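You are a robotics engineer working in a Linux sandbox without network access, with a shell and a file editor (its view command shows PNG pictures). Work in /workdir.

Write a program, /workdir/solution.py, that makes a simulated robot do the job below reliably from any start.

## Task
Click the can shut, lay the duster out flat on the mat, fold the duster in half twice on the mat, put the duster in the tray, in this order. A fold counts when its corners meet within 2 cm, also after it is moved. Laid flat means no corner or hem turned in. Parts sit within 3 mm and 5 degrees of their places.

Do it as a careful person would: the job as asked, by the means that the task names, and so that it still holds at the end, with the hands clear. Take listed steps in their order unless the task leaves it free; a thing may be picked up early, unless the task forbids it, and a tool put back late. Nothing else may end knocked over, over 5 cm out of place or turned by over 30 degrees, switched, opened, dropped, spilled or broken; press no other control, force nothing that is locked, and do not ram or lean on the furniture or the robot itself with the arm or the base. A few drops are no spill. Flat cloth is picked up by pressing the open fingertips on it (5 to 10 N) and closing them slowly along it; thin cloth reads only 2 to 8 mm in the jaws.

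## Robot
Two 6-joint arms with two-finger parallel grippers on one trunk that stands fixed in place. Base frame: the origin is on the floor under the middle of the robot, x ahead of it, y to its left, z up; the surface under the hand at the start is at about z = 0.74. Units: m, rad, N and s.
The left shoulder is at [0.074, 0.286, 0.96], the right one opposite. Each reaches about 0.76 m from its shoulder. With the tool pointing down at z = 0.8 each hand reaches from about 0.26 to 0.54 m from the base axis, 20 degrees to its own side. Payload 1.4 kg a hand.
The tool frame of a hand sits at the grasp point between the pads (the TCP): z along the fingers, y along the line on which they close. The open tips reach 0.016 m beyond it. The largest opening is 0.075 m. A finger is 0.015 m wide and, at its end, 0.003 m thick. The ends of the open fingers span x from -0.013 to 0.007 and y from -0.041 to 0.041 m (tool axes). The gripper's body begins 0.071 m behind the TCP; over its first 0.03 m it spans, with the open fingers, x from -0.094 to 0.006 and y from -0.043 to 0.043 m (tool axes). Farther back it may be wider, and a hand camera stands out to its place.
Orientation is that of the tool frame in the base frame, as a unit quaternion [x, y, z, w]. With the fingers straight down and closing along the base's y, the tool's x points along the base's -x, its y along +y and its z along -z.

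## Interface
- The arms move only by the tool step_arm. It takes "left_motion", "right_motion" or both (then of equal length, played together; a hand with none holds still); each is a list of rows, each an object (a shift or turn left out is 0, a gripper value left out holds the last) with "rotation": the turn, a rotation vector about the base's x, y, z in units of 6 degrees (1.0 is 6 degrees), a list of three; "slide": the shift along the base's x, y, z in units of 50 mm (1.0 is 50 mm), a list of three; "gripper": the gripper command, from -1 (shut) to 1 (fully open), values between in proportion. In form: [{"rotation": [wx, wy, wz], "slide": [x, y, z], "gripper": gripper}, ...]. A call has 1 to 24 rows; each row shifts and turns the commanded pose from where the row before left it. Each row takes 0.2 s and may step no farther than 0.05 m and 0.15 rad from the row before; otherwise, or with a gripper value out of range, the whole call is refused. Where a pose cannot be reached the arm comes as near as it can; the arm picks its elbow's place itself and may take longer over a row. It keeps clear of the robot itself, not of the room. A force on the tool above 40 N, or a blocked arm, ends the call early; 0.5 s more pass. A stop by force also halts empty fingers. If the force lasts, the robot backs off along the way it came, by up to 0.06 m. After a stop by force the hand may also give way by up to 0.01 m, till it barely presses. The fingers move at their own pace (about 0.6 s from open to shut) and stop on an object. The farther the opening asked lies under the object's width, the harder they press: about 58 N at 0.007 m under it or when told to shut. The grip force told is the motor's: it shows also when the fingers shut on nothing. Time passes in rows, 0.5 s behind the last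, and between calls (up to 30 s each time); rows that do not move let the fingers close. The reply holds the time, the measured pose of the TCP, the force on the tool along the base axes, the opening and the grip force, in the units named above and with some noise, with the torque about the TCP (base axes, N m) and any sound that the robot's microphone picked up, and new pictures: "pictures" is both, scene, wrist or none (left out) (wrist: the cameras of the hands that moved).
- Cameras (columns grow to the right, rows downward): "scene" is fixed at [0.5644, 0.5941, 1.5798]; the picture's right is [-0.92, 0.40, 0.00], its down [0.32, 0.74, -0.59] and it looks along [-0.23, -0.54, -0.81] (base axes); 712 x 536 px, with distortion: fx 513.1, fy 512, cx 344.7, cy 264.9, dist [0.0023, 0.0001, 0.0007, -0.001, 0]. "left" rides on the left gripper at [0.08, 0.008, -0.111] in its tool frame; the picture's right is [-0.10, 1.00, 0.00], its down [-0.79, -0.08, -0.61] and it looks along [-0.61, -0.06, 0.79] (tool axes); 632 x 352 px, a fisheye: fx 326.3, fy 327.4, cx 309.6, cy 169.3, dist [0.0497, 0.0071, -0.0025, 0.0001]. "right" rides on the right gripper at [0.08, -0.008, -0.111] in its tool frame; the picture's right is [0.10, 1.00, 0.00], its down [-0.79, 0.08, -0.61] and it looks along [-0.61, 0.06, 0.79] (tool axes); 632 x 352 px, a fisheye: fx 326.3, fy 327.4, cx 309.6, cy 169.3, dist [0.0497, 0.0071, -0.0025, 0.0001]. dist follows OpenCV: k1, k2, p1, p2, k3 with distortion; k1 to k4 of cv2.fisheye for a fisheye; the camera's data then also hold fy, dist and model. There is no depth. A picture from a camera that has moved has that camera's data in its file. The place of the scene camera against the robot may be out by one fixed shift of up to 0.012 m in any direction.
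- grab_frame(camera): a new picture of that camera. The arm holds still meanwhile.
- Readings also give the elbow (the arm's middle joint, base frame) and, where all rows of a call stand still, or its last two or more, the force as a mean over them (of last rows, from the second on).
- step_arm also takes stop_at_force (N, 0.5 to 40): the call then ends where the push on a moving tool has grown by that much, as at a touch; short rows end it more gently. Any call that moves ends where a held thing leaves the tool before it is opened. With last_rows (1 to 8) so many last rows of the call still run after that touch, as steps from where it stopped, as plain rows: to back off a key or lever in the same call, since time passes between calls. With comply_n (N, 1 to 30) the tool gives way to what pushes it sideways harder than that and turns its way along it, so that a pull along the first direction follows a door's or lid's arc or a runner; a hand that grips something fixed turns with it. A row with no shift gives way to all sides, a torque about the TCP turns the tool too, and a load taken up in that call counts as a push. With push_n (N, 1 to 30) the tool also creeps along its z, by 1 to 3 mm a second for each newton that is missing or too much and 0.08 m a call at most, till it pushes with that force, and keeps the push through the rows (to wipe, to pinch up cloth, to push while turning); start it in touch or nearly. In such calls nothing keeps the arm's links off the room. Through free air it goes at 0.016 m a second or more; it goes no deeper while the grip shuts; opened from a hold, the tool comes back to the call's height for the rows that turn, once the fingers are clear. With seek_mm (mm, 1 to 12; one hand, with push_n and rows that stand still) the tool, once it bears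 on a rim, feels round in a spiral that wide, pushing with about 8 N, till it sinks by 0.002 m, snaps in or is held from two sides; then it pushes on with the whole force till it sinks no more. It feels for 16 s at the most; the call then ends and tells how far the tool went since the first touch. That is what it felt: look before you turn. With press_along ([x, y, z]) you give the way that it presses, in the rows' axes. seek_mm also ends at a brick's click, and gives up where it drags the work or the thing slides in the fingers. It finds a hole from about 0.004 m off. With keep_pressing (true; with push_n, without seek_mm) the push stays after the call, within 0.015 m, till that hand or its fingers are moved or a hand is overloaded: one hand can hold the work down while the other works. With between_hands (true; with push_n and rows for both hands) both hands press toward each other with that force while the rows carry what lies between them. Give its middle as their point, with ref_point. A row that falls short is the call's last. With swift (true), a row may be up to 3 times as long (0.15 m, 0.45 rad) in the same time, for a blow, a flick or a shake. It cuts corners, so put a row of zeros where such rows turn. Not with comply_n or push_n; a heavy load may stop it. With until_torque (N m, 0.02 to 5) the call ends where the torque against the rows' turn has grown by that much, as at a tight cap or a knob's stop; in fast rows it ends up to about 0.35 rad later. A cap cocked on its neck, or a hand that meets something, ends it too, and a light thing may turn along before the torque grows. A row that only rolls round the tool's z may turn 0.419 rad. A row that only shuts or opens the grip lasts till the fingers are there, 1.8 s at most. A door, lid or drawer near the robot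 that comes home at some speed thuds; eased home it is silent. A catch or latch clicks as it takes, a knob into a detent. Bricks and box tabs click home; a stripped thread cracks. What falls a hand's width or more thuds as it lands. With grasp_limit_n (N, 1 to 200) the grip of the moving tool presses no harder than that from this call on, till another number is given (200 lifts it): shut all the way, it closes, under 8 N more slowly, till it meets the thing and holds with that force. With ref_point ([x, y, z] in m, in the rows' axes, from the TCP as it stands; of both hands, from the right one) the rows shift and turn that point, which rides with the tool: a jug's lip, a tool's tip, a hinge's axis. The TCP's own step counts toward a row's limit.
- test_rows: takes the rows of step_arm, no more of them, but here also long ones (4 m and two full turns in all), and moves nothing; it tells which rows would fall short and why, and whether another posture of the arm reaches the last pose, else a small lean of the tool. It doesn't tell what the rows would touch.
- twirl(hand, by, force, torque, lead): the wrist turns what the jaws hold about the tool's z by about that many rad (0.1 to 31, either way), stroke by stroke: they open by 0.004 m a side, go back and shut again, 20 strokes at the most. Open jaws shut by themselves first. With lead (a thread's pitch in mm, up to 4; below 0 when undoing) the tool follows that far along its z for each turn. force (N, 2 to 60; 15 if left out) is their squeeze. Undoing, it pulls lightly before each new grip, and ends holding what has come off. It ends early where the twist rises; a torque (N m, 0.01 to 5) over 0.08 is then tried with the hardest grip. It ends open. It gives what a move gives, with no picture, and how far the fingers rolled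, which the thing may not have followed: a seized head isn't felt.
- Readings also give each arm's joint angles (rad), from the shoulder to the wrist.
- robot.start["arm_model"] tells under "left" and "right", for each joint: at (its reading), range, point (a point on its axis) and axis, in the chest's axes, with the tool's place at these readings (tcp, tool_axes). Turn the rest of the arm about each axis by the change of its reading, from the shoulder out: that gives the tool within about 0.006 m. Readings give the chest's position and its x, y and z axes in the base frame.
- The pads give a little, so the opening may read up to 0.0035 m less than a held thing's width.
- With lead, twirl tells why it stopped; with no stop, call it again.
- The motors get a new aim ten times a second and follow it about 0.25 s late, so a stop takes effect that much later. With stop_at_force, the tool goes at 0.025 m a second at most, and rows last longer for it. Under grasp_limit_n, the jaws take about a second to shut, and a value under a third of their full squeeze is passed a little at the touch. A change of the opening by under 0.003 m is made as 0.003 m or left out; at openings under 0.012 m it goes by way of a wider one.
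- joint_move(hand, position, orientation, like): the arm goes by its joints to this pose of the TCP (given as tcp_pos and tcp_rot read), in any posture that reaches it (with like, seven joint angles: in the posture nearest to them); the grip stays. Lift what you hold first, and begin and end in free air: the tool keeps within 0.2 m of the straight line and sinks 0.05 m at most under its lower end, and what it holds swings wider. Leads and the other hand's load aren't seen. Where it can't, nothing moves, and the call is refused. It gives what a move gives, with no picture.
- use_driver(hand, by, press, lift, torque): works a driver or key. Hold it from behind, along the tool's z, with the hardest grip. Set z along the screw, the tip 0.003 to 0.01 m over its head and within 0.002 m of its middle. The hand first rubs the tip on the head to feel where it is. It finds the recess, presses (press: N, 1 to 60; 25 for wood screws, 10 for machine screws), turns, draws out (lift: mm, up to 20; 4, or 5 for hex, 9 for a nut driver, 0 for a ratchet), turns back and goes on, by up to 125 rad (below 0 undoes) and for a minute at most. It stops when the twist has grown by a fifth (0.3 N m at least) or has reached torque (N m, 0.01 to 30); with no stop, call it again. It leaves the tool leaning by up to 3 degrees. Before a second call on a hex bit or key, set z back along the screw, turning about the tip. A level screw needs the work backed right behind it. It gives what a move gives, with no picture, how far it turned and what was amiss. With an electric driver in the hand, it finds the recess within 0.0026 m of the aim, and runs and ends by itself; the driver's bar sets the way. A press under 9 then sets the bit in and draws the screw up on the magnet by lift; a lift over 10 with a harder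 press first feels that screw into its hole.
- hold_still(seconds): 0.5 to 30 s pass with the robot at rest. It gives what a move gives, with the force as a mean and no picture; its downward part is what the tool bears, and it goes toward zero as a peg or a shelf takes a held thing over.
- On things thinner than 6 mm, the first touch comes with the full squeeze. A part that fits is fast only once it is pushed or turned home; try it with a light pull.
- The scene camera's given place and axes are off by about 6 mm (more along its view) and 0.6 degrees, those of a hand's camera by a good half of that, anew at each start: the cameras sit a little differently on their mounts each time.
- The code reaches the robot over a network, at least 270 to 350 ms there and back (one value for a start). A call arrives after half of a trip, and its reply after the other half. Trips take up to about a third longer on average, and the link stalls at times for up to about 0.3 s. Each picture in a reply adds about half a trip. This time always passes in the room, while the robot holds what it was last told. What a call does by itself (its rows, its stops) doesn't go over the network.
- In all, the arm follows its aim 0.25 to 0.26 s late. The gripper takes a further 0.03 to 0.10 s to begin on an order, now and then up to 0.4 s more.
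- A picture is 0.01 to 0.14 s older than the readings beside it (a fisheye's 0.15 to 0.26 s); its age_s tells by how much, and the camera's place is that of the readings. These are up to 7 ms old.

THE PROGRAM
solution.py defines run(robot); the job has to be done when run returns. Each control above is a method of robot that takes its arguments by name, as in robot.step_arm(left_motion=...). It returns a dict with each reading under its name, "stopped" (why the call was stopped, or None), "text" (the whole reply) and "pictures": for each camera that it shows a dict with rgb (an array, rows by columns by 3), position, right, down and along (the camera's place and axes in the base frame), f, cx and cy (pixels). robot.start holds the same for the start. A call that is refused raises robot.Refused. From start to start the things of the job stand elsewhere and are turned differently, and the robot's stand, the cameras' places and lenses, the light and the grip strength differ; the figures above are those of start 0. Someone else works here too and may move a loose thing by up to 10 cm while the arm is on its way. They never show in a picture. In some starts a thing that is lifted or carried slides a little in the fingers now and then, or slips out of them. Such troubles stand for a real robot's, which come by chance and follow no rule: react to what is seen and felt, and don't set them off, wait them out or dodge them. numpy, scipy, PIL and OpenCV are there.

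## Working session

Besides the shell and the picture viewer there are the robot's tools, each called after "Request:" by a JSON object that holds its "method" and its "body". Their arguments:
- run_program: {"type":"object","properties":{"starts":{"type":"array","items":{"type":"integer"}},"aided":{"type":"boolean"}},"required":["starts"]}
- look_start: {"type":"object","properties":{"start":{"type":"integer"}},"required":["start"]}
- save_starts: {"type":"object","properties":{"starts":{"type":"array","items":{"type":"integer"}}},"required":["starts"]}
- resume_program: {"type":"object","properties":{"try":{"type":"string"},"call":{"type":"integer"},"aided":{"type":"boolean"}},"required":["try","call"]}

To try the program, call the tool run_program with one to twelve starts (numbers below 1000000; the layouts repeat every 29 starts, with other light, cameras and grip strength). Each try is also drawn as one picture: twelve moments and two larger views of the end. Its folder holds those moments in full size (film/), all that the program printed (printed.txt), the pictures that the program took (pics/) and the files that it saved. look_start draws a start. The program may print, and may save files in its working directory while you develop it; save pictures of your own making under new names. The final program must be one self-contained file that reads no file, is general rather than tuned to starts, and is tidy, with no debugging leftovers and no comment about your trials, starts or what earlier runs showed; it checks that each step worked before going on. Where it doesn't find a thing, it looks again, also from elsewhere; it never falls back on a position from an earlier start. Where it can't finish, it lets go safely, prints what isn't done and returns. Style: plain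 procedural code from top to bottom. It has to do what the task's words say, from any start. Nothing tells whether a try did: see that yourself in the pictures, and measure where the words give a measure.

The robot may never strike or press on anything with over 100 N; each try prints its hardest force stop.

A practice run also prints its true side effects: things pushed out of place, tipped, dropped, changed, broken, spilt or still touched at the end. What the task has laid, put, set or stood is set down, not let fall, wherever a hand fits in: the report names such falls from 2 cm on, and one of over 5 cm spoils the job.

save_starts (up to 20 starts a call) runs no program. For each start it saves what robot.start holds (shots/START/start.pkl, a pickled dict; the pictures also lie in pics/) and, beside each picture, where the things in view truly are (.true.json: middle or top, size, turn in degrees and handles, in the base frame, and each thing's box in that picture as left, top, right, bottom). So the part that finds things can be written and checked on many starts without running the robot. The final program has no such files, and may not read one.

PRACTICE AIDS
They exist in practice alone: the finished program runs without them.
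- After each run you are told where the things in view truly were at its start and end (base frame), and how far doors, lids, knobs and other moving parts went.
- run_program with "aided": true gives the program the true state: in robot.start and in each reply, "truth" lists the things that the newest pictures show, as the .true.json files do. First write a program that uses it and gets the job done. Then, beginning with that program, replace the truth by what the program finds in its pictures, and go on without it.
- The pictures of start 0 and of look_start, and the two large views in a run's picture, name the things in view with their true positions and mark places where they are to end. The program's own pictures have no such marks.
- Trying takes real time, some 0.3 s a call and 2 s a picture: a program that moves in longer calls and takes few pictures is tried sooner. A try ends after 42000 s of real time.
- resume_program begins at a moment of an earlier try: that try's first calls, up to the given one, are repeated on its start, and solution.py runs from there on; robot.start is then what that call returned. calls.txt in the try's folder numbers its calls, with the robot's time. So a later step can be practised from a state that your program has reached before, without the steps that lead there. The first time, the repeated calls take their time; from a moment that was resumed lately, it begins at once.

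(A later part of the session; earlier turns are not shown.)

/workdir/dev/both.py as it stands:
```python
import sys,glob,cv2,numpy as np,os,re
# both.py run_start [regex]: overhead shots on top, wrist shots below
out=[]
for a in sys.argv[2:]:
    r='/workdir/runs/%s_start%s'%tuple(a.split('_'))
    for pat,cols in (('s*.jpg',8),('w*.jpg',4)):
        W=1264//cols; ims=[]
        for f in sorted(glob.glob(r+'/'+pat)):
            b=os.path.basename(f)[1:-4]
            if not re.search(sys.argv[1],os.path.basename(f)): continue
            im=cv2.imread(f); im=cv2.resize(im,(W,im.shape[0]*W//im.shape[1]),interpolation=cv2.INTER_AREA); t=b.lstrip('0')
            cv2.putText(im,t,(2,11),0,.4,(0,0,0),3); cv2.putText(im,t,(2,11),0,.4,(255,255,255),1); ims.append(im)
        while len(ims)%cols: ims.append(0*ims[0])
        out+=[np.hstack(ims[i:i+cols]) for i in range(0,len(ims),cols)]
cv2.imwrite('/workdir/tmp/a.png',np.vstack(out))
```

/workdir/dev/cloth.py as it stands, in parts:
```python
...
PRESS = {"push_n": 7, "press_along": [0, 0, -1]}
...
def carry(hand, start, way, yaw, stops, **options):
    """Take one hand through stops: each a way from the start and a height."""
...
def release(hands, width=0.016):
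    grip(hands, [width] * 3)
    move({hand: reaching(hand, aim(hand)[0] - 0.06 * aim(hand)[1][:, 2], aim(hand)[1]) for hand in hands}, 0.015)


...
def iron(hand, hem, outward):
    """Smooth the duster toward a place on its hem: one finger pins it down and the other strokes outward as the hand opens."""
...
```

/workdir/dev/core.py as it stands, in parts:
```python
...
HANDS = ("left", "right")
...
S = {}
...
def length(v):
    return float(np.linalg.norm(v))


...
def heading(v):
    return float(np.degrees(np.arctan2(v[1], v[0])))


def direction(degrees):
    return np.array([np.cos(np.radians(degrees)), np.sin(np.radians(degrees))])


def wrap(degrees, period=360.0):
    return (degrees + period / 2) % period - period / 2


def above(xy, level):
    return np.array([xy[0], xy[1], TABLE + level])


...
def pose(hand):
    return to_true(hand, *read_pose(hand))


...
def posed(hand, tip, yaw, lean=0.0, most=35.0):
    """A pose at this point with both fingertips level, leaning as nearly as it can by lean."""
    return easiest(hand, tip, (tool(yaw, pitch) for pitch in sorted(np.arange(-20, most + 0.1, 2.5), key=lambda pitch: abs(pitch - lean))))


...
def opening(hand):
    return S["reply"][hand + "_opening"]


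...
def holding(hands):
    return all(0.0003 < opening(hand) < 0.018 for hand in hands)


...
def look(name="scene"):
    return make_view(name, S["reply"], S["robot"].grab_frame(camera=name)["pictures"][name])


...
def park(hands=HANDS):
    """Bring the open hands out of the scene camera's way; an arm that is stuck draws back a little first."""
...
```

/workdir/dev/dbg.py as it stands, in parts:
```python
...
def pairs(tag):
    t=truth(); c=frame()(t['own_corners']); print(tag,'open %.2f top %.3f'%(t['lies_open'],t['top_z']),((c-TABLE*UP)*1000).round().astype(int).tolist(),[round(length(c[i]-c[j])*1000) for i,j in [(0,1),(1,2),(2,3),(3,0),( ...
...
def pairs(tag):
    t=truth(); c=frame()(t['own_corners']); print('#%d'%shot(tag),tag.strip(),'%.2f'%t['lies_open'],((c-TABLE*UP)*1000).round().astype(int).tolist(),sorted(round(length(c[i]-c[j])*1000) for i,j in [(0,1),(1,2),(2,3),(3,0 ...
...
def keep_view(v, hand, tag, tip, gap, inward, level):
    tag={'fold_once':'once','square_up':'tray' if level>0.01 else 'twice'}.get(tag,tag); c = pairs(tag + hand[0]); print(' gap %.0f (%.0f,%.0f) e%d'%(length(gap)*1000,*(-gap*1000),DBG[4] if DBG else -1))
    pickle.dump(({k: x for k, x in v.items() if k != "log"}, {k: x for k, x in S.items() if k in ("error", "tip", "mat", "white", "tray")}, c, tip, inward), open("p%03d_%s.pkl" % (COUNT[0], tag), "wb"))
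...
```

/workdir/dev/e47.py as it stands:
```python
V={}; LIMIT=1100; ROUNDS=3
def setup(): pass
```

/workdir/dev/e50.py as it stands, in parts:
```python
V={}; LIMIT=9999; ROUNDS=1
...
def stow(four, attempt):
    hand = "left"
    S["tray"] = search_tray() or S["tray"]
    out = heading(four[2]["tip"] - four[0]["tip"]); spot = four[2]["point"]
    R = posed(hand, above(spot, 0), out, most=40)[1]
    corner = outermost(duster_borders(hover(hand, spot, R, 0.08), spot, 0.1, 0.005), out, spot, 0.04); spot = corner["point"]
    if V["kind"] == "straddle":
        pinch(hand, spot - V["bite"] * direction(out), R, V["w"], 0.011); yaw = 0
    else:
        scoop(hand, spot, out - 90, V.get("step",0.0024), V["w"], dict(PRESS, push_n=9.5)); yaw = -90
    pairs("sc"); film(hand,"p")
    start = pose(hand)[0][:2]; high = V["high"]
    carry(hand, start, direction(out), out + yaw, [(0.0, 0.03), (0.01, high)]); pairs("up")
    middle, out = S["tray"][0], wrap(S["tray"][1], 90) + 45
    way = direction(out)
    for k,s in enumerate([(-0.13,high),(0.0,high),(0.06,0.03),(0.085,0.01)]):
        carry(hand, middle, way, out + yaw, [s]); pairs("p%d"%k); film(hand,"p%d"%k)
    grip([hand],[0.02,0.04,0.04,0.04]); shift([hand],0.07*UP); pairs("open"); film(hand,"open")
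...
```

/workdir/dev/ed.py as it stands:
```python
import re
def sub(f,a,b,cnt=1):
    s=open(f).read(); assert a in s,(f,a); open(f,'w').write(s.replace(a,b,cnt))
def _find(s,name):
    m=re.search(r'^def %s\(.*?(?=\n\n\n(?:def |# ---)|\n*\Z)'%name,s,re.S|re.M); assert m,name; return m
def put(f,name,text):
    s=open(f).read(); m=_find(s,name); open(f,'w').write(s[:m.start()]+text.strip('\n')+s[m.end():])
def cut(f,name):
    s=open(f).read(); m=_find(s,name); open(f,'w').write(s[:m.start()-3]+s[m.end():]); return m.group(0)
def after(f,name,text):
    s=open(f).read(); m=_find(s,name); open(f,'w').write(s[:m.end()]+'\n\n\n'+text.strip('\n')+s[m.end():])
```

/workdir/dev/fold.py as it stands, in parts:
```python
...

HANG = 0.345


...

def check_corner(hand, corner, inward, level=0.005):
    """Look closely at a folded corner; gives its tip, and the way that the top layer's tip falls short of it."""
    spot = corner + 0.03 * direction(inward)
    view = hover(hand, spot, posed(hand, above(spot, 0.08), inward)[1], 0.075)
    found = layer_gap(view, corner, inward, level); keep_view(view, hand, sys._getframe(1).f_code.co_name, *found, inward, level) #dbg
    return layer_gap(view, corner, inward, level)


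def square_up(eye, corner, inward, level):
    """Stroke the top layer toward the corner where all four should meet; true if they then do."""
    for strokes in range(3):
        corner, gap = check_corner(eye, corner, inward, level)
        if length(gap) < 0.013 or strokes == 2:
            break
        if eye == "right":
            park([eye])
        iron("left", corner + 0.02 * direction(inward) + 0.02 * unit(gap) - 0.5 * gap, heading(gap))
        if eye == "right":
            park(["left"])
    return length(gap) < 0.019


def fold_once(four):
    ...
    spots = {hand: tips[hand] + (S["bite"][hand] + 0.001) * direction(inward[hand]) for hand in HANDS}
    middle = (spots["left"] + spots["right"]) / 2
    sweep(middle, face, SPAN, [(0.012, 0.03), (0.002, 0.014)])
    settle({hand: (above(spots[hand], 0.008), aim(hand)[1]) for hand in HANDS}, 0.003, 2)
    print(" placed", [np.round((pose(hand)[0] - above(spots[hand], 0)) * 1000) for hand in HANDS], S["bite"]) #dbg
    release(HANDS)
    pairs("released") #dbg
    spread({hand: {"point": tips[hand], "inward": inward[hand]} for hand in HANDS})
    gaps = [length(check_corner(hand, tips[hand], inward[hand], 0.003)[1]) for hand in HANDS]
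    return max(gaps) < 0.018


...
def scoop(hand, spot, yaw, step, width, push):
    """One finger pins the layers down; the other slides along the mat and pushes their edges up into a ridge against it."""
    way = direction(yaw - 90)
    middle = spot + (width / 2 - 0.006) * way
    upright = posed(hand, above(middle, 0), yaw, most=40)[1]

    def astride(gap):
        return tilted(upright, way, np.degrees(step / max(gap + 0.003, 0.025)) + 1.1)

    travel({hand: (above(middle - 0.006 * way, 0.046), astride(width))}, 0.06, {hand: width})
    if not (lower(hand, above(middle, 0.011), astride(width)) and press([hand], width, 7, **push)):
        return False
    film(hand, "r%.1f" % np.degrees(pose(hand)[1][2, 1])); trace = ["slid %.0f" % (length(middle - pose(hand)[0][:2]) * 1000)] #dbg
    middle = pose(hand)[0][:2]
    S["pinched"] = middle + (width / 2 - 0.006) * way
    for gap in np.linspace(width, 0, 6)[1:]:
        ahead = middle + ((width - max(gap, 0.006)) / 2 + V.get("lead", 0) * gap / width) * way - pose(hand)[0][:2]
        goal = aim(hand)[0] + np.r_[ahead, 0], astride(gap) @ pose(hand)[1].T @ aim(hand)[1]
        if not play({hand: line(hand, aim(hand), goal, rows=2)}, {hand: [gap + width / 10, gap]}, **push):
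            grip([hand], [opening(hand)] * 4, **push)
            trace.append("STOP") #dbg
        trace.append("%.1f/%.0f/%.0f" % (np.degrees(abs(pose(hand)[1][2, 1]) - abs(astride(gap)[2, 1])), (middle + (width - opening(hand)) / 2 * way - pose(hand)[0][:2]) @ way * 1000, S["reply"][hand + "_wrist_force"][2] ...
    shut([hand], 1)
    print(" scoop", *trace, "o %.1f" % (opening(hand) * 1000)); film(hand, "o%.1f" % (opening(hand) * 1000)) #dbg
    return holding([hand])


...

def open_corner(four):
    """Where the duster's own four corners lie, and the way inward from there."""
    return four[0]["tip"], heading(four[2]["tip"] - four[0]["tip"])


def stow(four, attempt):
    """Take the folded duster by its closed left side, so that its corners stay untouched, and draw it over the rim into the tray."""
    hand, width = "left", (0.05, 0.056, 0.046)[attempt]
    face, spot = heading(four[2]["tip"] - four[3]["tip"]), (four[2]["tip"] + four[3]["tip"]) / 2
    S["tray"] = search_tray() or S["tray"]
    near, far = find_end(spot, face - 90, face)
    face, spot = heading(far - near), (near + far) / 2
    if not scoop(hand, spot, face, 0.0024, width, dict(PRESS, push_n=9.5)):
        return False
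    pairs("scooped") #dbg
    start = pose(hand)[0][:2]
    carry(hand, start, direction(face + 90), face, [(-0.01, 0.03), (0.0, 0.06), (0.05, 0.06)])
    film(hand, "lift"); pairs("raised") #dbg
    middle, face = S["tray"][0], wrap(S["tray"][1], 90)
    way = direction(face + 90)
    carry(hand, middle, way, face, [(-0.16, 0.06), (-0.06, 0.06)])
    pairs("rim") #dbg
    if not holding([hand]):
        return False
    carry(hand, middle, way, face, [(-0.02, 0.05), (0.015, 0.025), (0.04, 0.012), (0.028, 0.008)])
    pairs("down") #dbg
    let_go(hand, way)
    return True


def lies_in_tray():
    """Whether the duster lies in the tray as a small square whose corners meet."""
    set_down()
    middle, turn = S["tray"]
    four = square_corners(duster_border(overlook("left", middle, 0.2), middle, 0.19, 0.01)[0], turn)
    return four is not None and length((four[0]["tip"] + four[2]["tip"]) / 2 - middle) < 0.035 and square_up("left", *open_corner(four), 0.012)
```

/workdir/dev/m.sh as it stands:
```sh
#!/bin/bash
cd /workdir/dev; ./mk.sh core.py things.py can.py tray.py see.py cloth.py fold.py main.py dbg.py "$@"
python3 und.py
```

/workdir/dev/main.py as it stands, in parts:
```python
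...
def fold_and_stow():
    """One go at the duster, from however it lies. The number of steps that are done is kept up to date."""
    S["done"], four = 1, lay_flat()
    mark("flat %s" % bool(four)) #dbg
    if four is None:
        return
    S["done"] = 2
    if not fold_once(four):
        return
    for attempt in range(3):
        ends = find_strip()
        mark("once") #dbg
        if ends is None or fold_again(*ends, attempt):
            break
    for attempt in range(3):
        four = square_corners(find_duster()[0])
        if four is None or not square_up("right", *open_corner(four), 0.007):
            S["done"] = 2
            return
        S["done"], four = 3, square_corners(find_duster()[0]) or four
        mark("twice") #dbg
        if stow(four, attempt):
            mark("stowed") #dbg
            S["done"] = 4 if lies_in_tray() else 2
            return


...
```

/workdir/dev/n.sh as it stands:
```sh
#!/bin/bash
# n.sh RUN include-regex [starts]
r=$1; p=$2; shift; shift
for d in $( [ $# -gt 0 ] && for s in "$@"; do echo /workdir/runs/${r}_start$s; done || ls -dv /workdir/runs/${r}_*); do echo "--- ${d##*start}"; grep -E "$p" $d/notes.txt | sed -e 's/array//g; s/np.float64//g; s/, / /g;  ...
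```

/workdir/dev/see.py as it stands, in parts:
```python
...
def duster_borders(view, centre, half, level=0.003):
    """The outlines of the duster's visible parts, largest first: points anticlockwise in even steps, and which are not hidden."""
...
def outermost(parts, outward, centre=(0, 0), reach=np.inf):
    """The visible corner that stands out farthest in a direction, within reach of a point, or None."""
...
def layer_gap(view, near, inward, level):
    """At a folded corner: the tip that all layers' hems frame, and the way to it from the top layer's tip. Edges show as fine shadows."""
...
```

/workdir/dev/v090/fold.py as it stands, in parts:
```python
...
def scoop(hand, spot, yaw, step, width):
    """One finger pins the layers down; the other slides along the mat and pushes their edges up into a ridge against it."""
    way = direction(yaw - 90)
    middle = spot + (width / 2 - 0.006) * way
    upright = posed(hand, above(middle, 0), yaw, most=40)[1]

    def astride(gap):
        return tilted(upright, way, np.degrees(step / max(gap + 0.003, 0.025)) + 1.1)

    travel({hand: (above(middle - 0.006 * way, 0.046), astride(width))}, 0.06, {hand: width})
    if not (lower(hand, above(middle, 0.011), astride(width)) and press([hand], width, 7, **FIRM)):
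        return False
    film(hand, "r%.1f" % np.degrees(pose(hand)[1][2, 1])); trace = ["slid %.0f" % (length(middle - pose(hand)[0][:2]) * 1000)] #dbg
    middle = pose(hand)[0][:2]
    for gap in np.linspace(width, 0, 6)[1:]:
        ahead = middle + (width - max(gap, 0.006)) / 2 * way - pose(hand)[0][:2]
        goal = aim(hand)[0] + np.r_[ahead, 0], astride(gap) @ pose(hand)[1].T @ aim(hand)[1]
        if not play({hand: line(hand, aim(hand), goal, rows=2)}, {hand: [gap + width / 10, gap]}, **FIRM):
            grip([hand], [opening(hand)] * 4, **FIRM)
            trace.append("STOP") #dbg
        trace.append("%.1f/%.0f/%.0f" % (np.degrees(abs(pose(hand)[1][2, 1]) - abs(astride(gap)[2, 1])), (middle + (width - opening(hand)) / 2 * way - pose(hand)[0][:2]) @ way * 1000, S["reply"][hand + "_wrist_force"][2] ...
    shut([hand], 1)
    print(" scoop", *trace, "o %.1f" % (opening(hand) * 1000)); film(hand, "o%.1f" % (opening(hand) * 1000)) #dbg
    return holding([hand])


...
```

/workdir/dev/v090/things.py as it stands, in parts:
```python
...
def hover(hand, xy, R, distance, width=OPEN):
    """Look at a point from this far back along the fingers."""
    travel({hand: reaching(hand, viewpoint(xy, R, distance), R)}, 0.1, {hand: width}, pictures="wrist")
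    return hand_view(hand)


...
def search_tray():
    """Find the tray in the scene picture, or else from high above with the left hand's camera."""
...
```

Request:
{"method": "resume_program", "body": {"try": "092_start17", "call": 203, "aided": true}}

```text
start 17: the program ran to its end; ended at 495 s after 43 calls; force stops 0; side effects: none; picture: runs/096_start17/film.png
truly, at the start (base frame, m): wax can middle [0.312, -0.273, 0.759], turned 80.0 degrees; wax can lid middle [0.384, -0.114, 0.746], turned -31.0 degrees; duster middle [0.521, -0.217, 0.758], its own corners [[0.472, -0.187, 0.741], [0.432, -0.268, 0.751], [0.586, -0.185, 0.741], [0.559, -0.109, 0.742]], 24% lying open; mat top [0.46, 0.105, 0.74], turned -90.0 degrees; tray top [0.554, 0.325, 0.744], turned -73.0 degrees; crayon middle [0.371, -0.361, 0.748], turned -20.0 degrees; tray middle [0.554, 0.325, 0.755], turned -73.0 degrees
truly, at the end (base frame, m): wax can middle [0.311, -0.273, 0.759], turned 80.0 degrees; wax can lid middle [0.311, -0.273, 0.777], turned -57.0 degrees; duster middle [0.523, 0.427, 0.75], its own corners [[0.491, 0.34, 0.757], [0.485, 0.343, 0.752], [0.476, 0.334, 0.753], [0.48, 0.34, 0.755]], 25% lying open; mat top [0.46, 0.105, 0.74], turned -90.0 degrees; tray top [0.5, 0.417, 0.744], turned -91.0 degrees; tray middle [0.5, 0.417, 0.755], turned -91.0 degrees; crayon middle [0.371, -0.361, 0.748], turned -20.0 degrees; blue shorts middle [0.475, -0.625, 0.766], its own corners (two of the hem, then the upper outer ends) [[0.503, -0.548, 0.741], [0.511, -0.725, 0.741], [0.47, -0.614, 0.761], [0.5, -0.605, 0.768]], the middle of its top edge [0.515, -0.554, 0.765], 21% lying open
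```

```bash
cd /workdir/dev; for r in 095 096; do python3 rel.py $r; ./n.sh $r "scoop |pinch"; done; python3 both.py "^w.*(_p[0-4.]|open)" 095_17 096_17
```

```text
--- 17 {'kind': 'straddle', 'bite': 0.014, 'w': 0.065, 'high': 0.06}|start 10/10 (-8,-6,1 -1,-9,4 -9,-3,5)|sq[149,154,145,155]|sc 10/10 (-9,-5,2 1,-8,5 -6,-2,4)|up 14/15 (-9,-5,1 5,-10,4 -3,-4,4)|p0 14/14 (-3,-10,2 11,-6,5 1,-5,5)|p1 23/23 (-11,-2,3 12,-2,8 4,-1,4)|p2 23/23 (-12,-6,-2 11,-5,4 3,0,1)|p3 22/22 (-11,-6,-2 11,-5,4 3,1,1)|open 22/22 (-11,-6,-2 11,-4,4 2,2,1)
--- 17
 pinch left stow w 65 roll 0.0/-0.1 lean -0 off -0 -1 z -2.3 up 15 o 2.2|
--- 17 {'kind': 'scoop', 'w': 0.05, 'high': 0.06}|start 10/10 (-8,-6,1 -1,-9,4 -9,-3,5)|sq[149,154,145,155]|o4.2|sc 10/11 (-8,-7,1 0,-9,4 -9,-4,5)|up 10/10 (-8,-7,1 1,-9,4 -8,-5,5)|p0 11/12 (-4,-10,2 7,-6,5 -2,-7,5)|p1 13/13 (-7,-2,6 6,-2,6 -3,-6,9)|p2 16/17 (-9,-9,0 6,-3,6 -4,-5,3)|p3 16/16 (-8,-9,0 7,-3,5 -5,-3,3)|open 16/16 (-9,-9,1 6,-3,5 -5,-3,3)
--- 17
 scoop slid 1 0.4/1/8 -0.4/2/9 -0.6/2/8 -0.2/3/8 -0.3/4/9 o 4.2|
```

View /workdir/tmp/a.png

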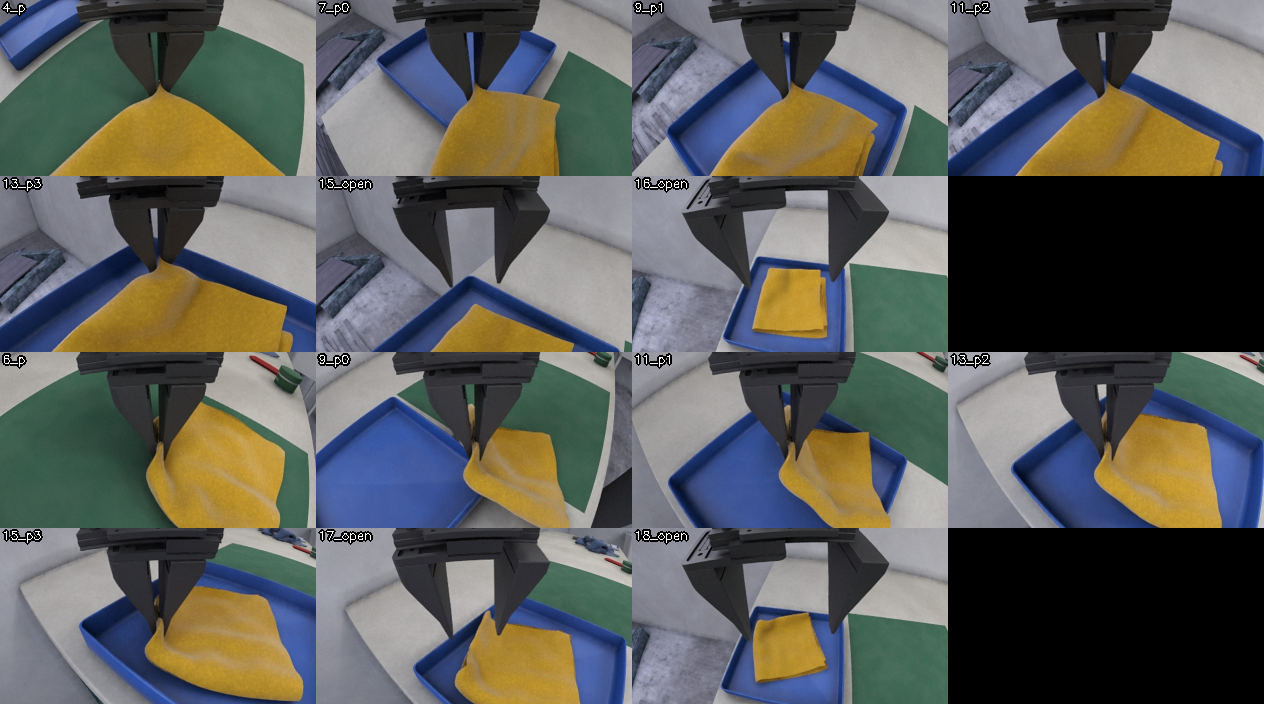

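```bash
cd /workdir/dev && python3 - <<'P'
exec(open('ed.py').read())
sub('e50.py','90) + 45\n','90) + V["dir"]\n')
sub('e50.py','[(-0.13,high),(0.0,high),(0.06,0.03),(0.085,0.01)]','[(-0.16,min(high,0.06)),(-0.06,high),(0.02,high),(0.05,0.03),(0.065,0.01)]')
sub('e50.py','(0.01, high)','(0.01, 0.04)')
P
cat > queue.txt <<'P'
dict(kind="scoop",w=0.05,high=0.048,dir=60)
dict(kind="scoop",w=0.05,high=0.085,dir=60)
dict(kind="scoop",w=0.06,high=0.065,dir=60)
P
./m.sh e50.py >/dev/null
```

```text
(no output)
```

Request:
{"method": "resume_program", "body": {"try": "092_start17", "call": 203, "aided": true}}

```text
start 17: the program ran to its end; ended at 494 s after 45 calls; force stops 0; side effects: none; picture: runs/097_start17/film.png
truly, at the start (base frame, m): wax can middle [0.312, -0.273, 0.759], turned 80.0 degrees; wax can lid middle [0.384, -0.114, 0.746], turned -31.0 degrees; duster middle [0.521, -0.217, 0.758], its own corners [[0.472, -0.187, 0.741], [0.432, -0.268, 0.751], [0.586, -0.185, 0.741], [0.559, -0.109, 0.742]], 24% lying open; mat top [0.46, 0.105, 0.74], turned -90.0 degrees; tray top [0.554, 0.325, 0.744], turned -73.0 degrees; crayon middle [0.371, -0.361, 0.748], turned -20.0 degrees; tray middle [0.554, 0.325, 0.755], turned -73.0 degrees
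truly, at the end (base frame, m): wax can middle [0.311, -0.273, 0.759], turned 80.0 degrees; wax can lid middle [0.311, -0.273, 0.777], turned -57.0 degrees; duster middle [0.514, 0.416, 0.751], its own corners [[0.497, 0.326, 0.757], [0.494, 0.327, 0.752], [0.484, 0.316, 0.753], [0.484, 0.324, 0.756]], 25% lying open; mat top [0.46, 0.105, 0.74], turned -90.0 degrees; tray top [0.5, 0.417, 0.744], turned -91.0 degrees; tray middle [0.5, 0.417, 0.755], turned -91.0 degrees; crayon middle [0.371, -0.361, 0.748], turned -20.0 degrees; blue shorts middle [0.475, -0.625, 0.766], its own corners (two of the hem, then the upper outer ends) [[0.503, -0.548, 0.741], [0.511, -0.725, 0.741], [0.47, -0.614, 0.761], [0.5, -0.605, 0.768]], the middle of its top edge [0.515, -0.554, 0.765], 21% lying open
```

Request:
{"method": "resume_program", "body": {"try": "092_start17", "call": 203, "aided": true}}

```text
start 17: the program ran to its end; ended at 497 s after 46 calls; force stops 0; side effects: none; picture: runs/098_start17/film.png
truly, at the start (base frame, m): wax can middle [0.312, -0.273, 0.759], turned 80.0 degrees; wax can lid middle [0.384, -0.114, 0.746], turned -31.0 degrees; duster middle [0.521, -0.217, 0.758], its own corners [[0.472, -0.187, 0.741], [0.432, -0.268, 0.751], [0.586, -0.185, 0.741], [0.559, -0.109, 0.742]], 24% lying open; mat top [0.46, 0.105, 0.74], turned -90.0 degrees; tray top [0.554, 0.325, 0.744], turned -73.0 degrees; crayon middle [0.371, -0.361, 0.748], turned -20.0 degrees; tray middle [0.554, 0.325, 0.755], turned -73.0 degrees
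truly, at the end (base frame, m): wax can middle [0.311, -0.273, 0.759], turned 80.0 degrees; wax can lid middle [0.311, -0.273, 0.777], turned -57.0 degrees; duster middle [0.512, 0.43, 0.75], its own corners [[0.479, 0.344, 0.754], [0.472, 0.348, 0.75], [0.465, 0.339, 0.752], [0.468, 0.342, 0.754]], 26% lying open; mat top [0.46, 0.105, 0.74], turned -90.0 degrees; tray top [0.5, 0.417, 0.744], turned -91.0 degrees; tray middle [0.5, 0.417, 0.755], turned -91.0 degrees; crayon middle [0.371, -0.361, 0.748], turned -20.0 degrees; blue shorts middle [0.475, -0.625, 0.766], its own corners (two of the hem, then the upper outer ends) [[0.503, -0.548, 0.741], [0.511, -0.725, 0.741], [0.47, -0.614, 0.761], [0.5, -0.605, 0.768]], the middle of its top edge [0.515, -0.554, 0.765], 21% lying open
```

Request:
{"method": "resume_program", "body": {"try": "092_start17", "call": 203, "aided": true}}

```text
start 17: the program ran to its end; ended at 496 s after 46 calls; force stops 0; side effects: none; picture: runs/099_start17/film.png
truly, at the start (base frame, m): wax can middle [0.312, -0.273, 0.759], turned 80.0 degrees; wax can lid middle [0.384, -0.114, 0.746], turned -31.0 degrees; duster middle [0.521, -0.217, 0.758], its own corners [[0.472, -0.187, 0.741], [0.432, -0.268, 0.751], [0.586, -0.185, 0.741], [0.559, -0.109, 0.742]], 24% lying open; mat top [0.46, 0.105, 0.74], turned -90.0 degrees; tray top [0.554, 0.325, 0.744], turned -73.0 degrees; crayon middle [0.371, -0.361, 0.748], turned -20.0 degrees; tray middle [0.554, 0.325, 0.755], turned -73.0 degrees
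truly, at the end (base frame, m): wax can middle [0.311, -0.273, 0.759], turned 80.0 degrees; wax can lid middle [0.311, -0.273, 0.777], turned -57.0 degrees; duster middle [0.509, 0.428, 0.751], its own corners [[0.481, 0.344, 0.756], [0.467, 0.345, 0.755], [0.459, 0.335, 0.753], [0.47, 0.342, 0.755]], 26% lying open; mat top [0.46, 0.105, 0.74], turned -90.0 degrees; tray top [0.5, 0.417, 0.744], turned -91.0 degrees; tray middle [0.5, 0.417, 0.755], turned -91.0 degrees; crayon middle [0.371, -0.361, 0.748], turned -20.0 degrees; blue shorts middle [0.475, -0.625, 0.766], its own corners (two of the hem, then the upper outer ends) [[0.503, -0.548, 0.741], [0.511, -0.725, 0.741], [0.47, -0.614, 0.761], [0.5, -0.605, 0.768]], the middle of its top edge [0.515, -0.554, 0.765], 21% lying open
```

```bash
cd /workdir/dev; for r in 097 098 099; do python3 rel.py $r; ./n.sh $r "scoop |pinch"; done; python3 both.py "^w.*(_p[14]|open)" 097_17 098_17 099_17
```

```text
--- 17 {'kind': 'scoop', 'w': 0.05, 'high': 0.048, 'dir': 60}|start 10/10 (-8,-6,1 -1,-9,4 -9,-3,5)|sq[149,154,145,155]|o3.1|sc 10/11 (-8,-7,2 -1,-10,5 -9,-5,6)|up 11/11 (-10,-6,2 0,-9,5 -9,-5,5)|p0 12/12 (-4,-11,3 6,-4,5 -5,-6,5)|p1 15/15 (-6,-14,1 5,-5,2 -6,-8,2)|p2 14/15 (-10,-1,9 4,-1,3 -8,-3,11)|p3 17/18 (-10,-11,0 4,0,5 -9,-3,4)|p4 18/19 (-11,-12,0 4,-1,5 -9,-4,4)|open 16/16 (-10,-11,1 3,-1,5 -10,-3,4)
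--- 17
 scoop slid 2 0.4/2/9 -0.1/3/11 -0.8/2/11 -0.3/2/8 -0.1/2/8 o 3.1|
--- 17 {'kind': 'scoop', 'w': 0.05, 'high': 0.085, 'dir': 60}|start 10/10 (-8,-6,1 -1,-9,4 -9,-3,5)|sq[149,154,145,155]|o3.9|sc 10/11 (-9,-6,2 -1,-9,5 -8,-3,5)|up 11/11 (-9,-7,2 0,-8,4 -8,-3,4)|p0 11/11 (-6,-10,1 4,-7,3 -5,-6,5)|p1 17/17 (-9,-9,-3 8,-4,0 -2,-6,0)|p2 15/15 (-7,-10,1 7,-4,2 -4,-6,4)|p3 16/16 (-8,-9,2 7,-3,4 -4,-5,3)|p4 14/15 (-7,-9,2 7,-4,4 -4,-5,3)|open 14/15 (-7,-9,2 7,-4,4 -4,-6,4)
--- 17
 scoop slid 5 -0.0/4/7 -0.7/3/7 -1.0/3/8 -0.1/3/10 0.3/1/10 o 3.9|
--- 17 {'kind': 'scoop', 'w': 0.06, 'high': 0.065, 'dir': 60}|start 10/10 (-8,-6,1 -1,-9,4 -9,-3,5)|sq[149,154,145,155]|o4.2|sc 10/10 (-8,-6,2 -1,-9,5 -8,-4,5)|up 12/12 (-8,-6,2 4,-9,4 -3,-4,4)|p0 14/14 (-4,-10,2 10,-6,4 1,-6,4)|p1 20/21 (-5,-10,2 14,-2,-2 4,-3,-1)|p2 25/25 (-9,-11,-3 14,0,1 4,-3,0)|p3 25/25 (-9,-10,-3 14,0,0 4,-3,-1)|p4 24/24 (-9,-9,-1 14,0,1 3,-3,0)|open 23/23 (-8,-10,-2 14,-1,1 3,-3,0)
--- 17
 scoop slid 2 0.2/2/7 -0.5/4/8 -1.0/4/8 -0.6/4/11 -0.5/5/10 o 4.2|
```

View /workdir/tmp/a.png

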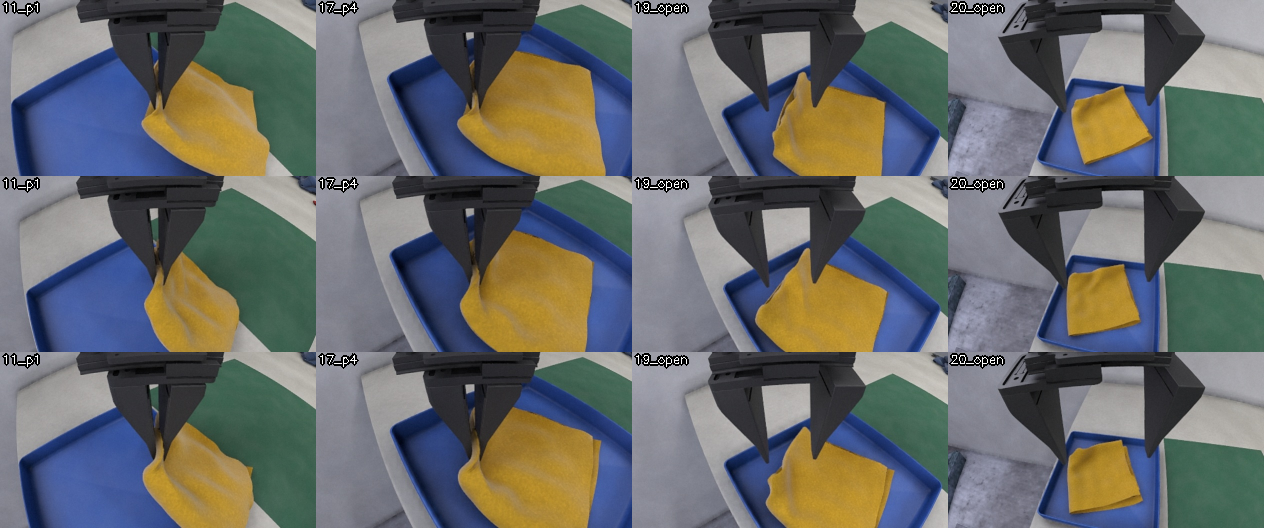

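```bash
cd /workdir/dev && python3 - <<'P'
exec(open('ed.py').read())
sub('fold.py','((width - max(gap, 0.006)) / 2 + V.get("lead", 0) * gap / width) * way','(width - max(gap, 0.006)) / 2 * way')
put('fold.py','stow','''
def stow(four, attempt):
    """Take the folded duster by its closed corner, where all layers pull alike, and draw it over the rim into the tray."""
    hand, width = "left", (0.047, 0.052, 0.047)[attempt]
    S["tray"] = search_tray() or S["tray"]
    face, spot = heading(four[2]["tip"] - four[0]["tip"]), four[2]["point"]
    view = hover(hand, spot + 0.02 * direction(face - 90), posed(hand, above(spot, 0), face - 90, most=40)[1], 0.08)
    corner = outermost(duster_borders(view, spot, 0.1, 0.005), face, spot, 0.04)
    if corner is None or not scoop(hand, corner["point"], face - 90, 0.0024, width, dict(PRESS, push_n=9.5)):
        return False
    pairs("scooped") #dbg
    if opening(hand) < (0.0028, 0.0024, 0.0015)[attempt]:
        release([hand], 0.04)
        return False
    carry(hand, pose(hand)[0][:2], direction(face), face - 90, [(0.0, 0.03), (0.01, 0.045)])
    middle, face = S["tray"][0], wrap(S["tray"][1], 90) + 50
    carry(hand, middle, direction(face), face - 90, [(-0.15, 0.07), (-0.06, 0.09), (0.01, 0.09)])
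    pairs("rim") #dbg
    if not holding([hand]):
        return False
    carry(hand, middle, direction(face), face - 90, [(0.04, 0.03), (0.058, 0.01)])
    release([hand], 0.04)
    return True
''')
put('fold.py','square_up','''
def corners_meet(eye, four, level):
    """Whether the duster's own four corners meet; one that is rolled back gets a stroke and a second look."""
    inward = heading(four[2]["tip"] - four[0]["tip"])
    corner, gap = check_corner(eye, four[0]["tip"], inward, level)
    if gap > MEET:
        park([eye])
        iron("left", corner + 0.012 * direction(inward), inward + 180)
        park(["left"])
        gap = check_corner(eye, corner, inward, level)[1]
    return gap < MEET
''')
cut('fold.py','open_corner')
sub('fold.py','HANG = 0.345','HANG = 0.345\nMEET = 0.0185')
sub('fold.py','square_up("left", *open_corner(four), 0.012)','corners_meet("left", four, 0.012)')
sub('main.py','square_up("right", *open_corner(four), 0.007)','corners_meet("right", four, 0.007)')
put('fold.py','check_corner','''
def check_corner(hand, corner, inward, level):
    """Look closely at a folded corner; gives its tip and how far apart its layers end."""
    spot = corner + 0.03 * direction(inward)
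    view = hover(hand, spot, posed(hand, above(spot, 0.08), inward)[1], 0.075)
    tip, gap = layer_gap(view, corner, inward, level)
    keep_view(view, hand, sys._getframe(1).f_code.co_name, tip, gap, inward, level) #dbg
    return tip, length(gap)
''')
sub('fold.py','''    gaps = [length(check_corner(hand, tips[hand], inward[hand], 0.003)[1]) for hand in HANDS]
    return max(gaps) < 0.018''','''    return max(check_corner(hand, tips[hand], inward[hand], 0.003)[1] for hand in HANDS) < MEET''')
sub('dbg.py',"{'fold_once':'once','square_up':'tray' if level>0.01 else 'twice'}.get(tag,tag)","'tray' if level>0.01 else 'twice' if level>0.005 else 'once'")
P
./m.sh e47.py
```

```text
dups ['play', 'fold_once', 'report', 'pairs']
shadow cloth in layer_gap
undefined run {'refusal'}
```

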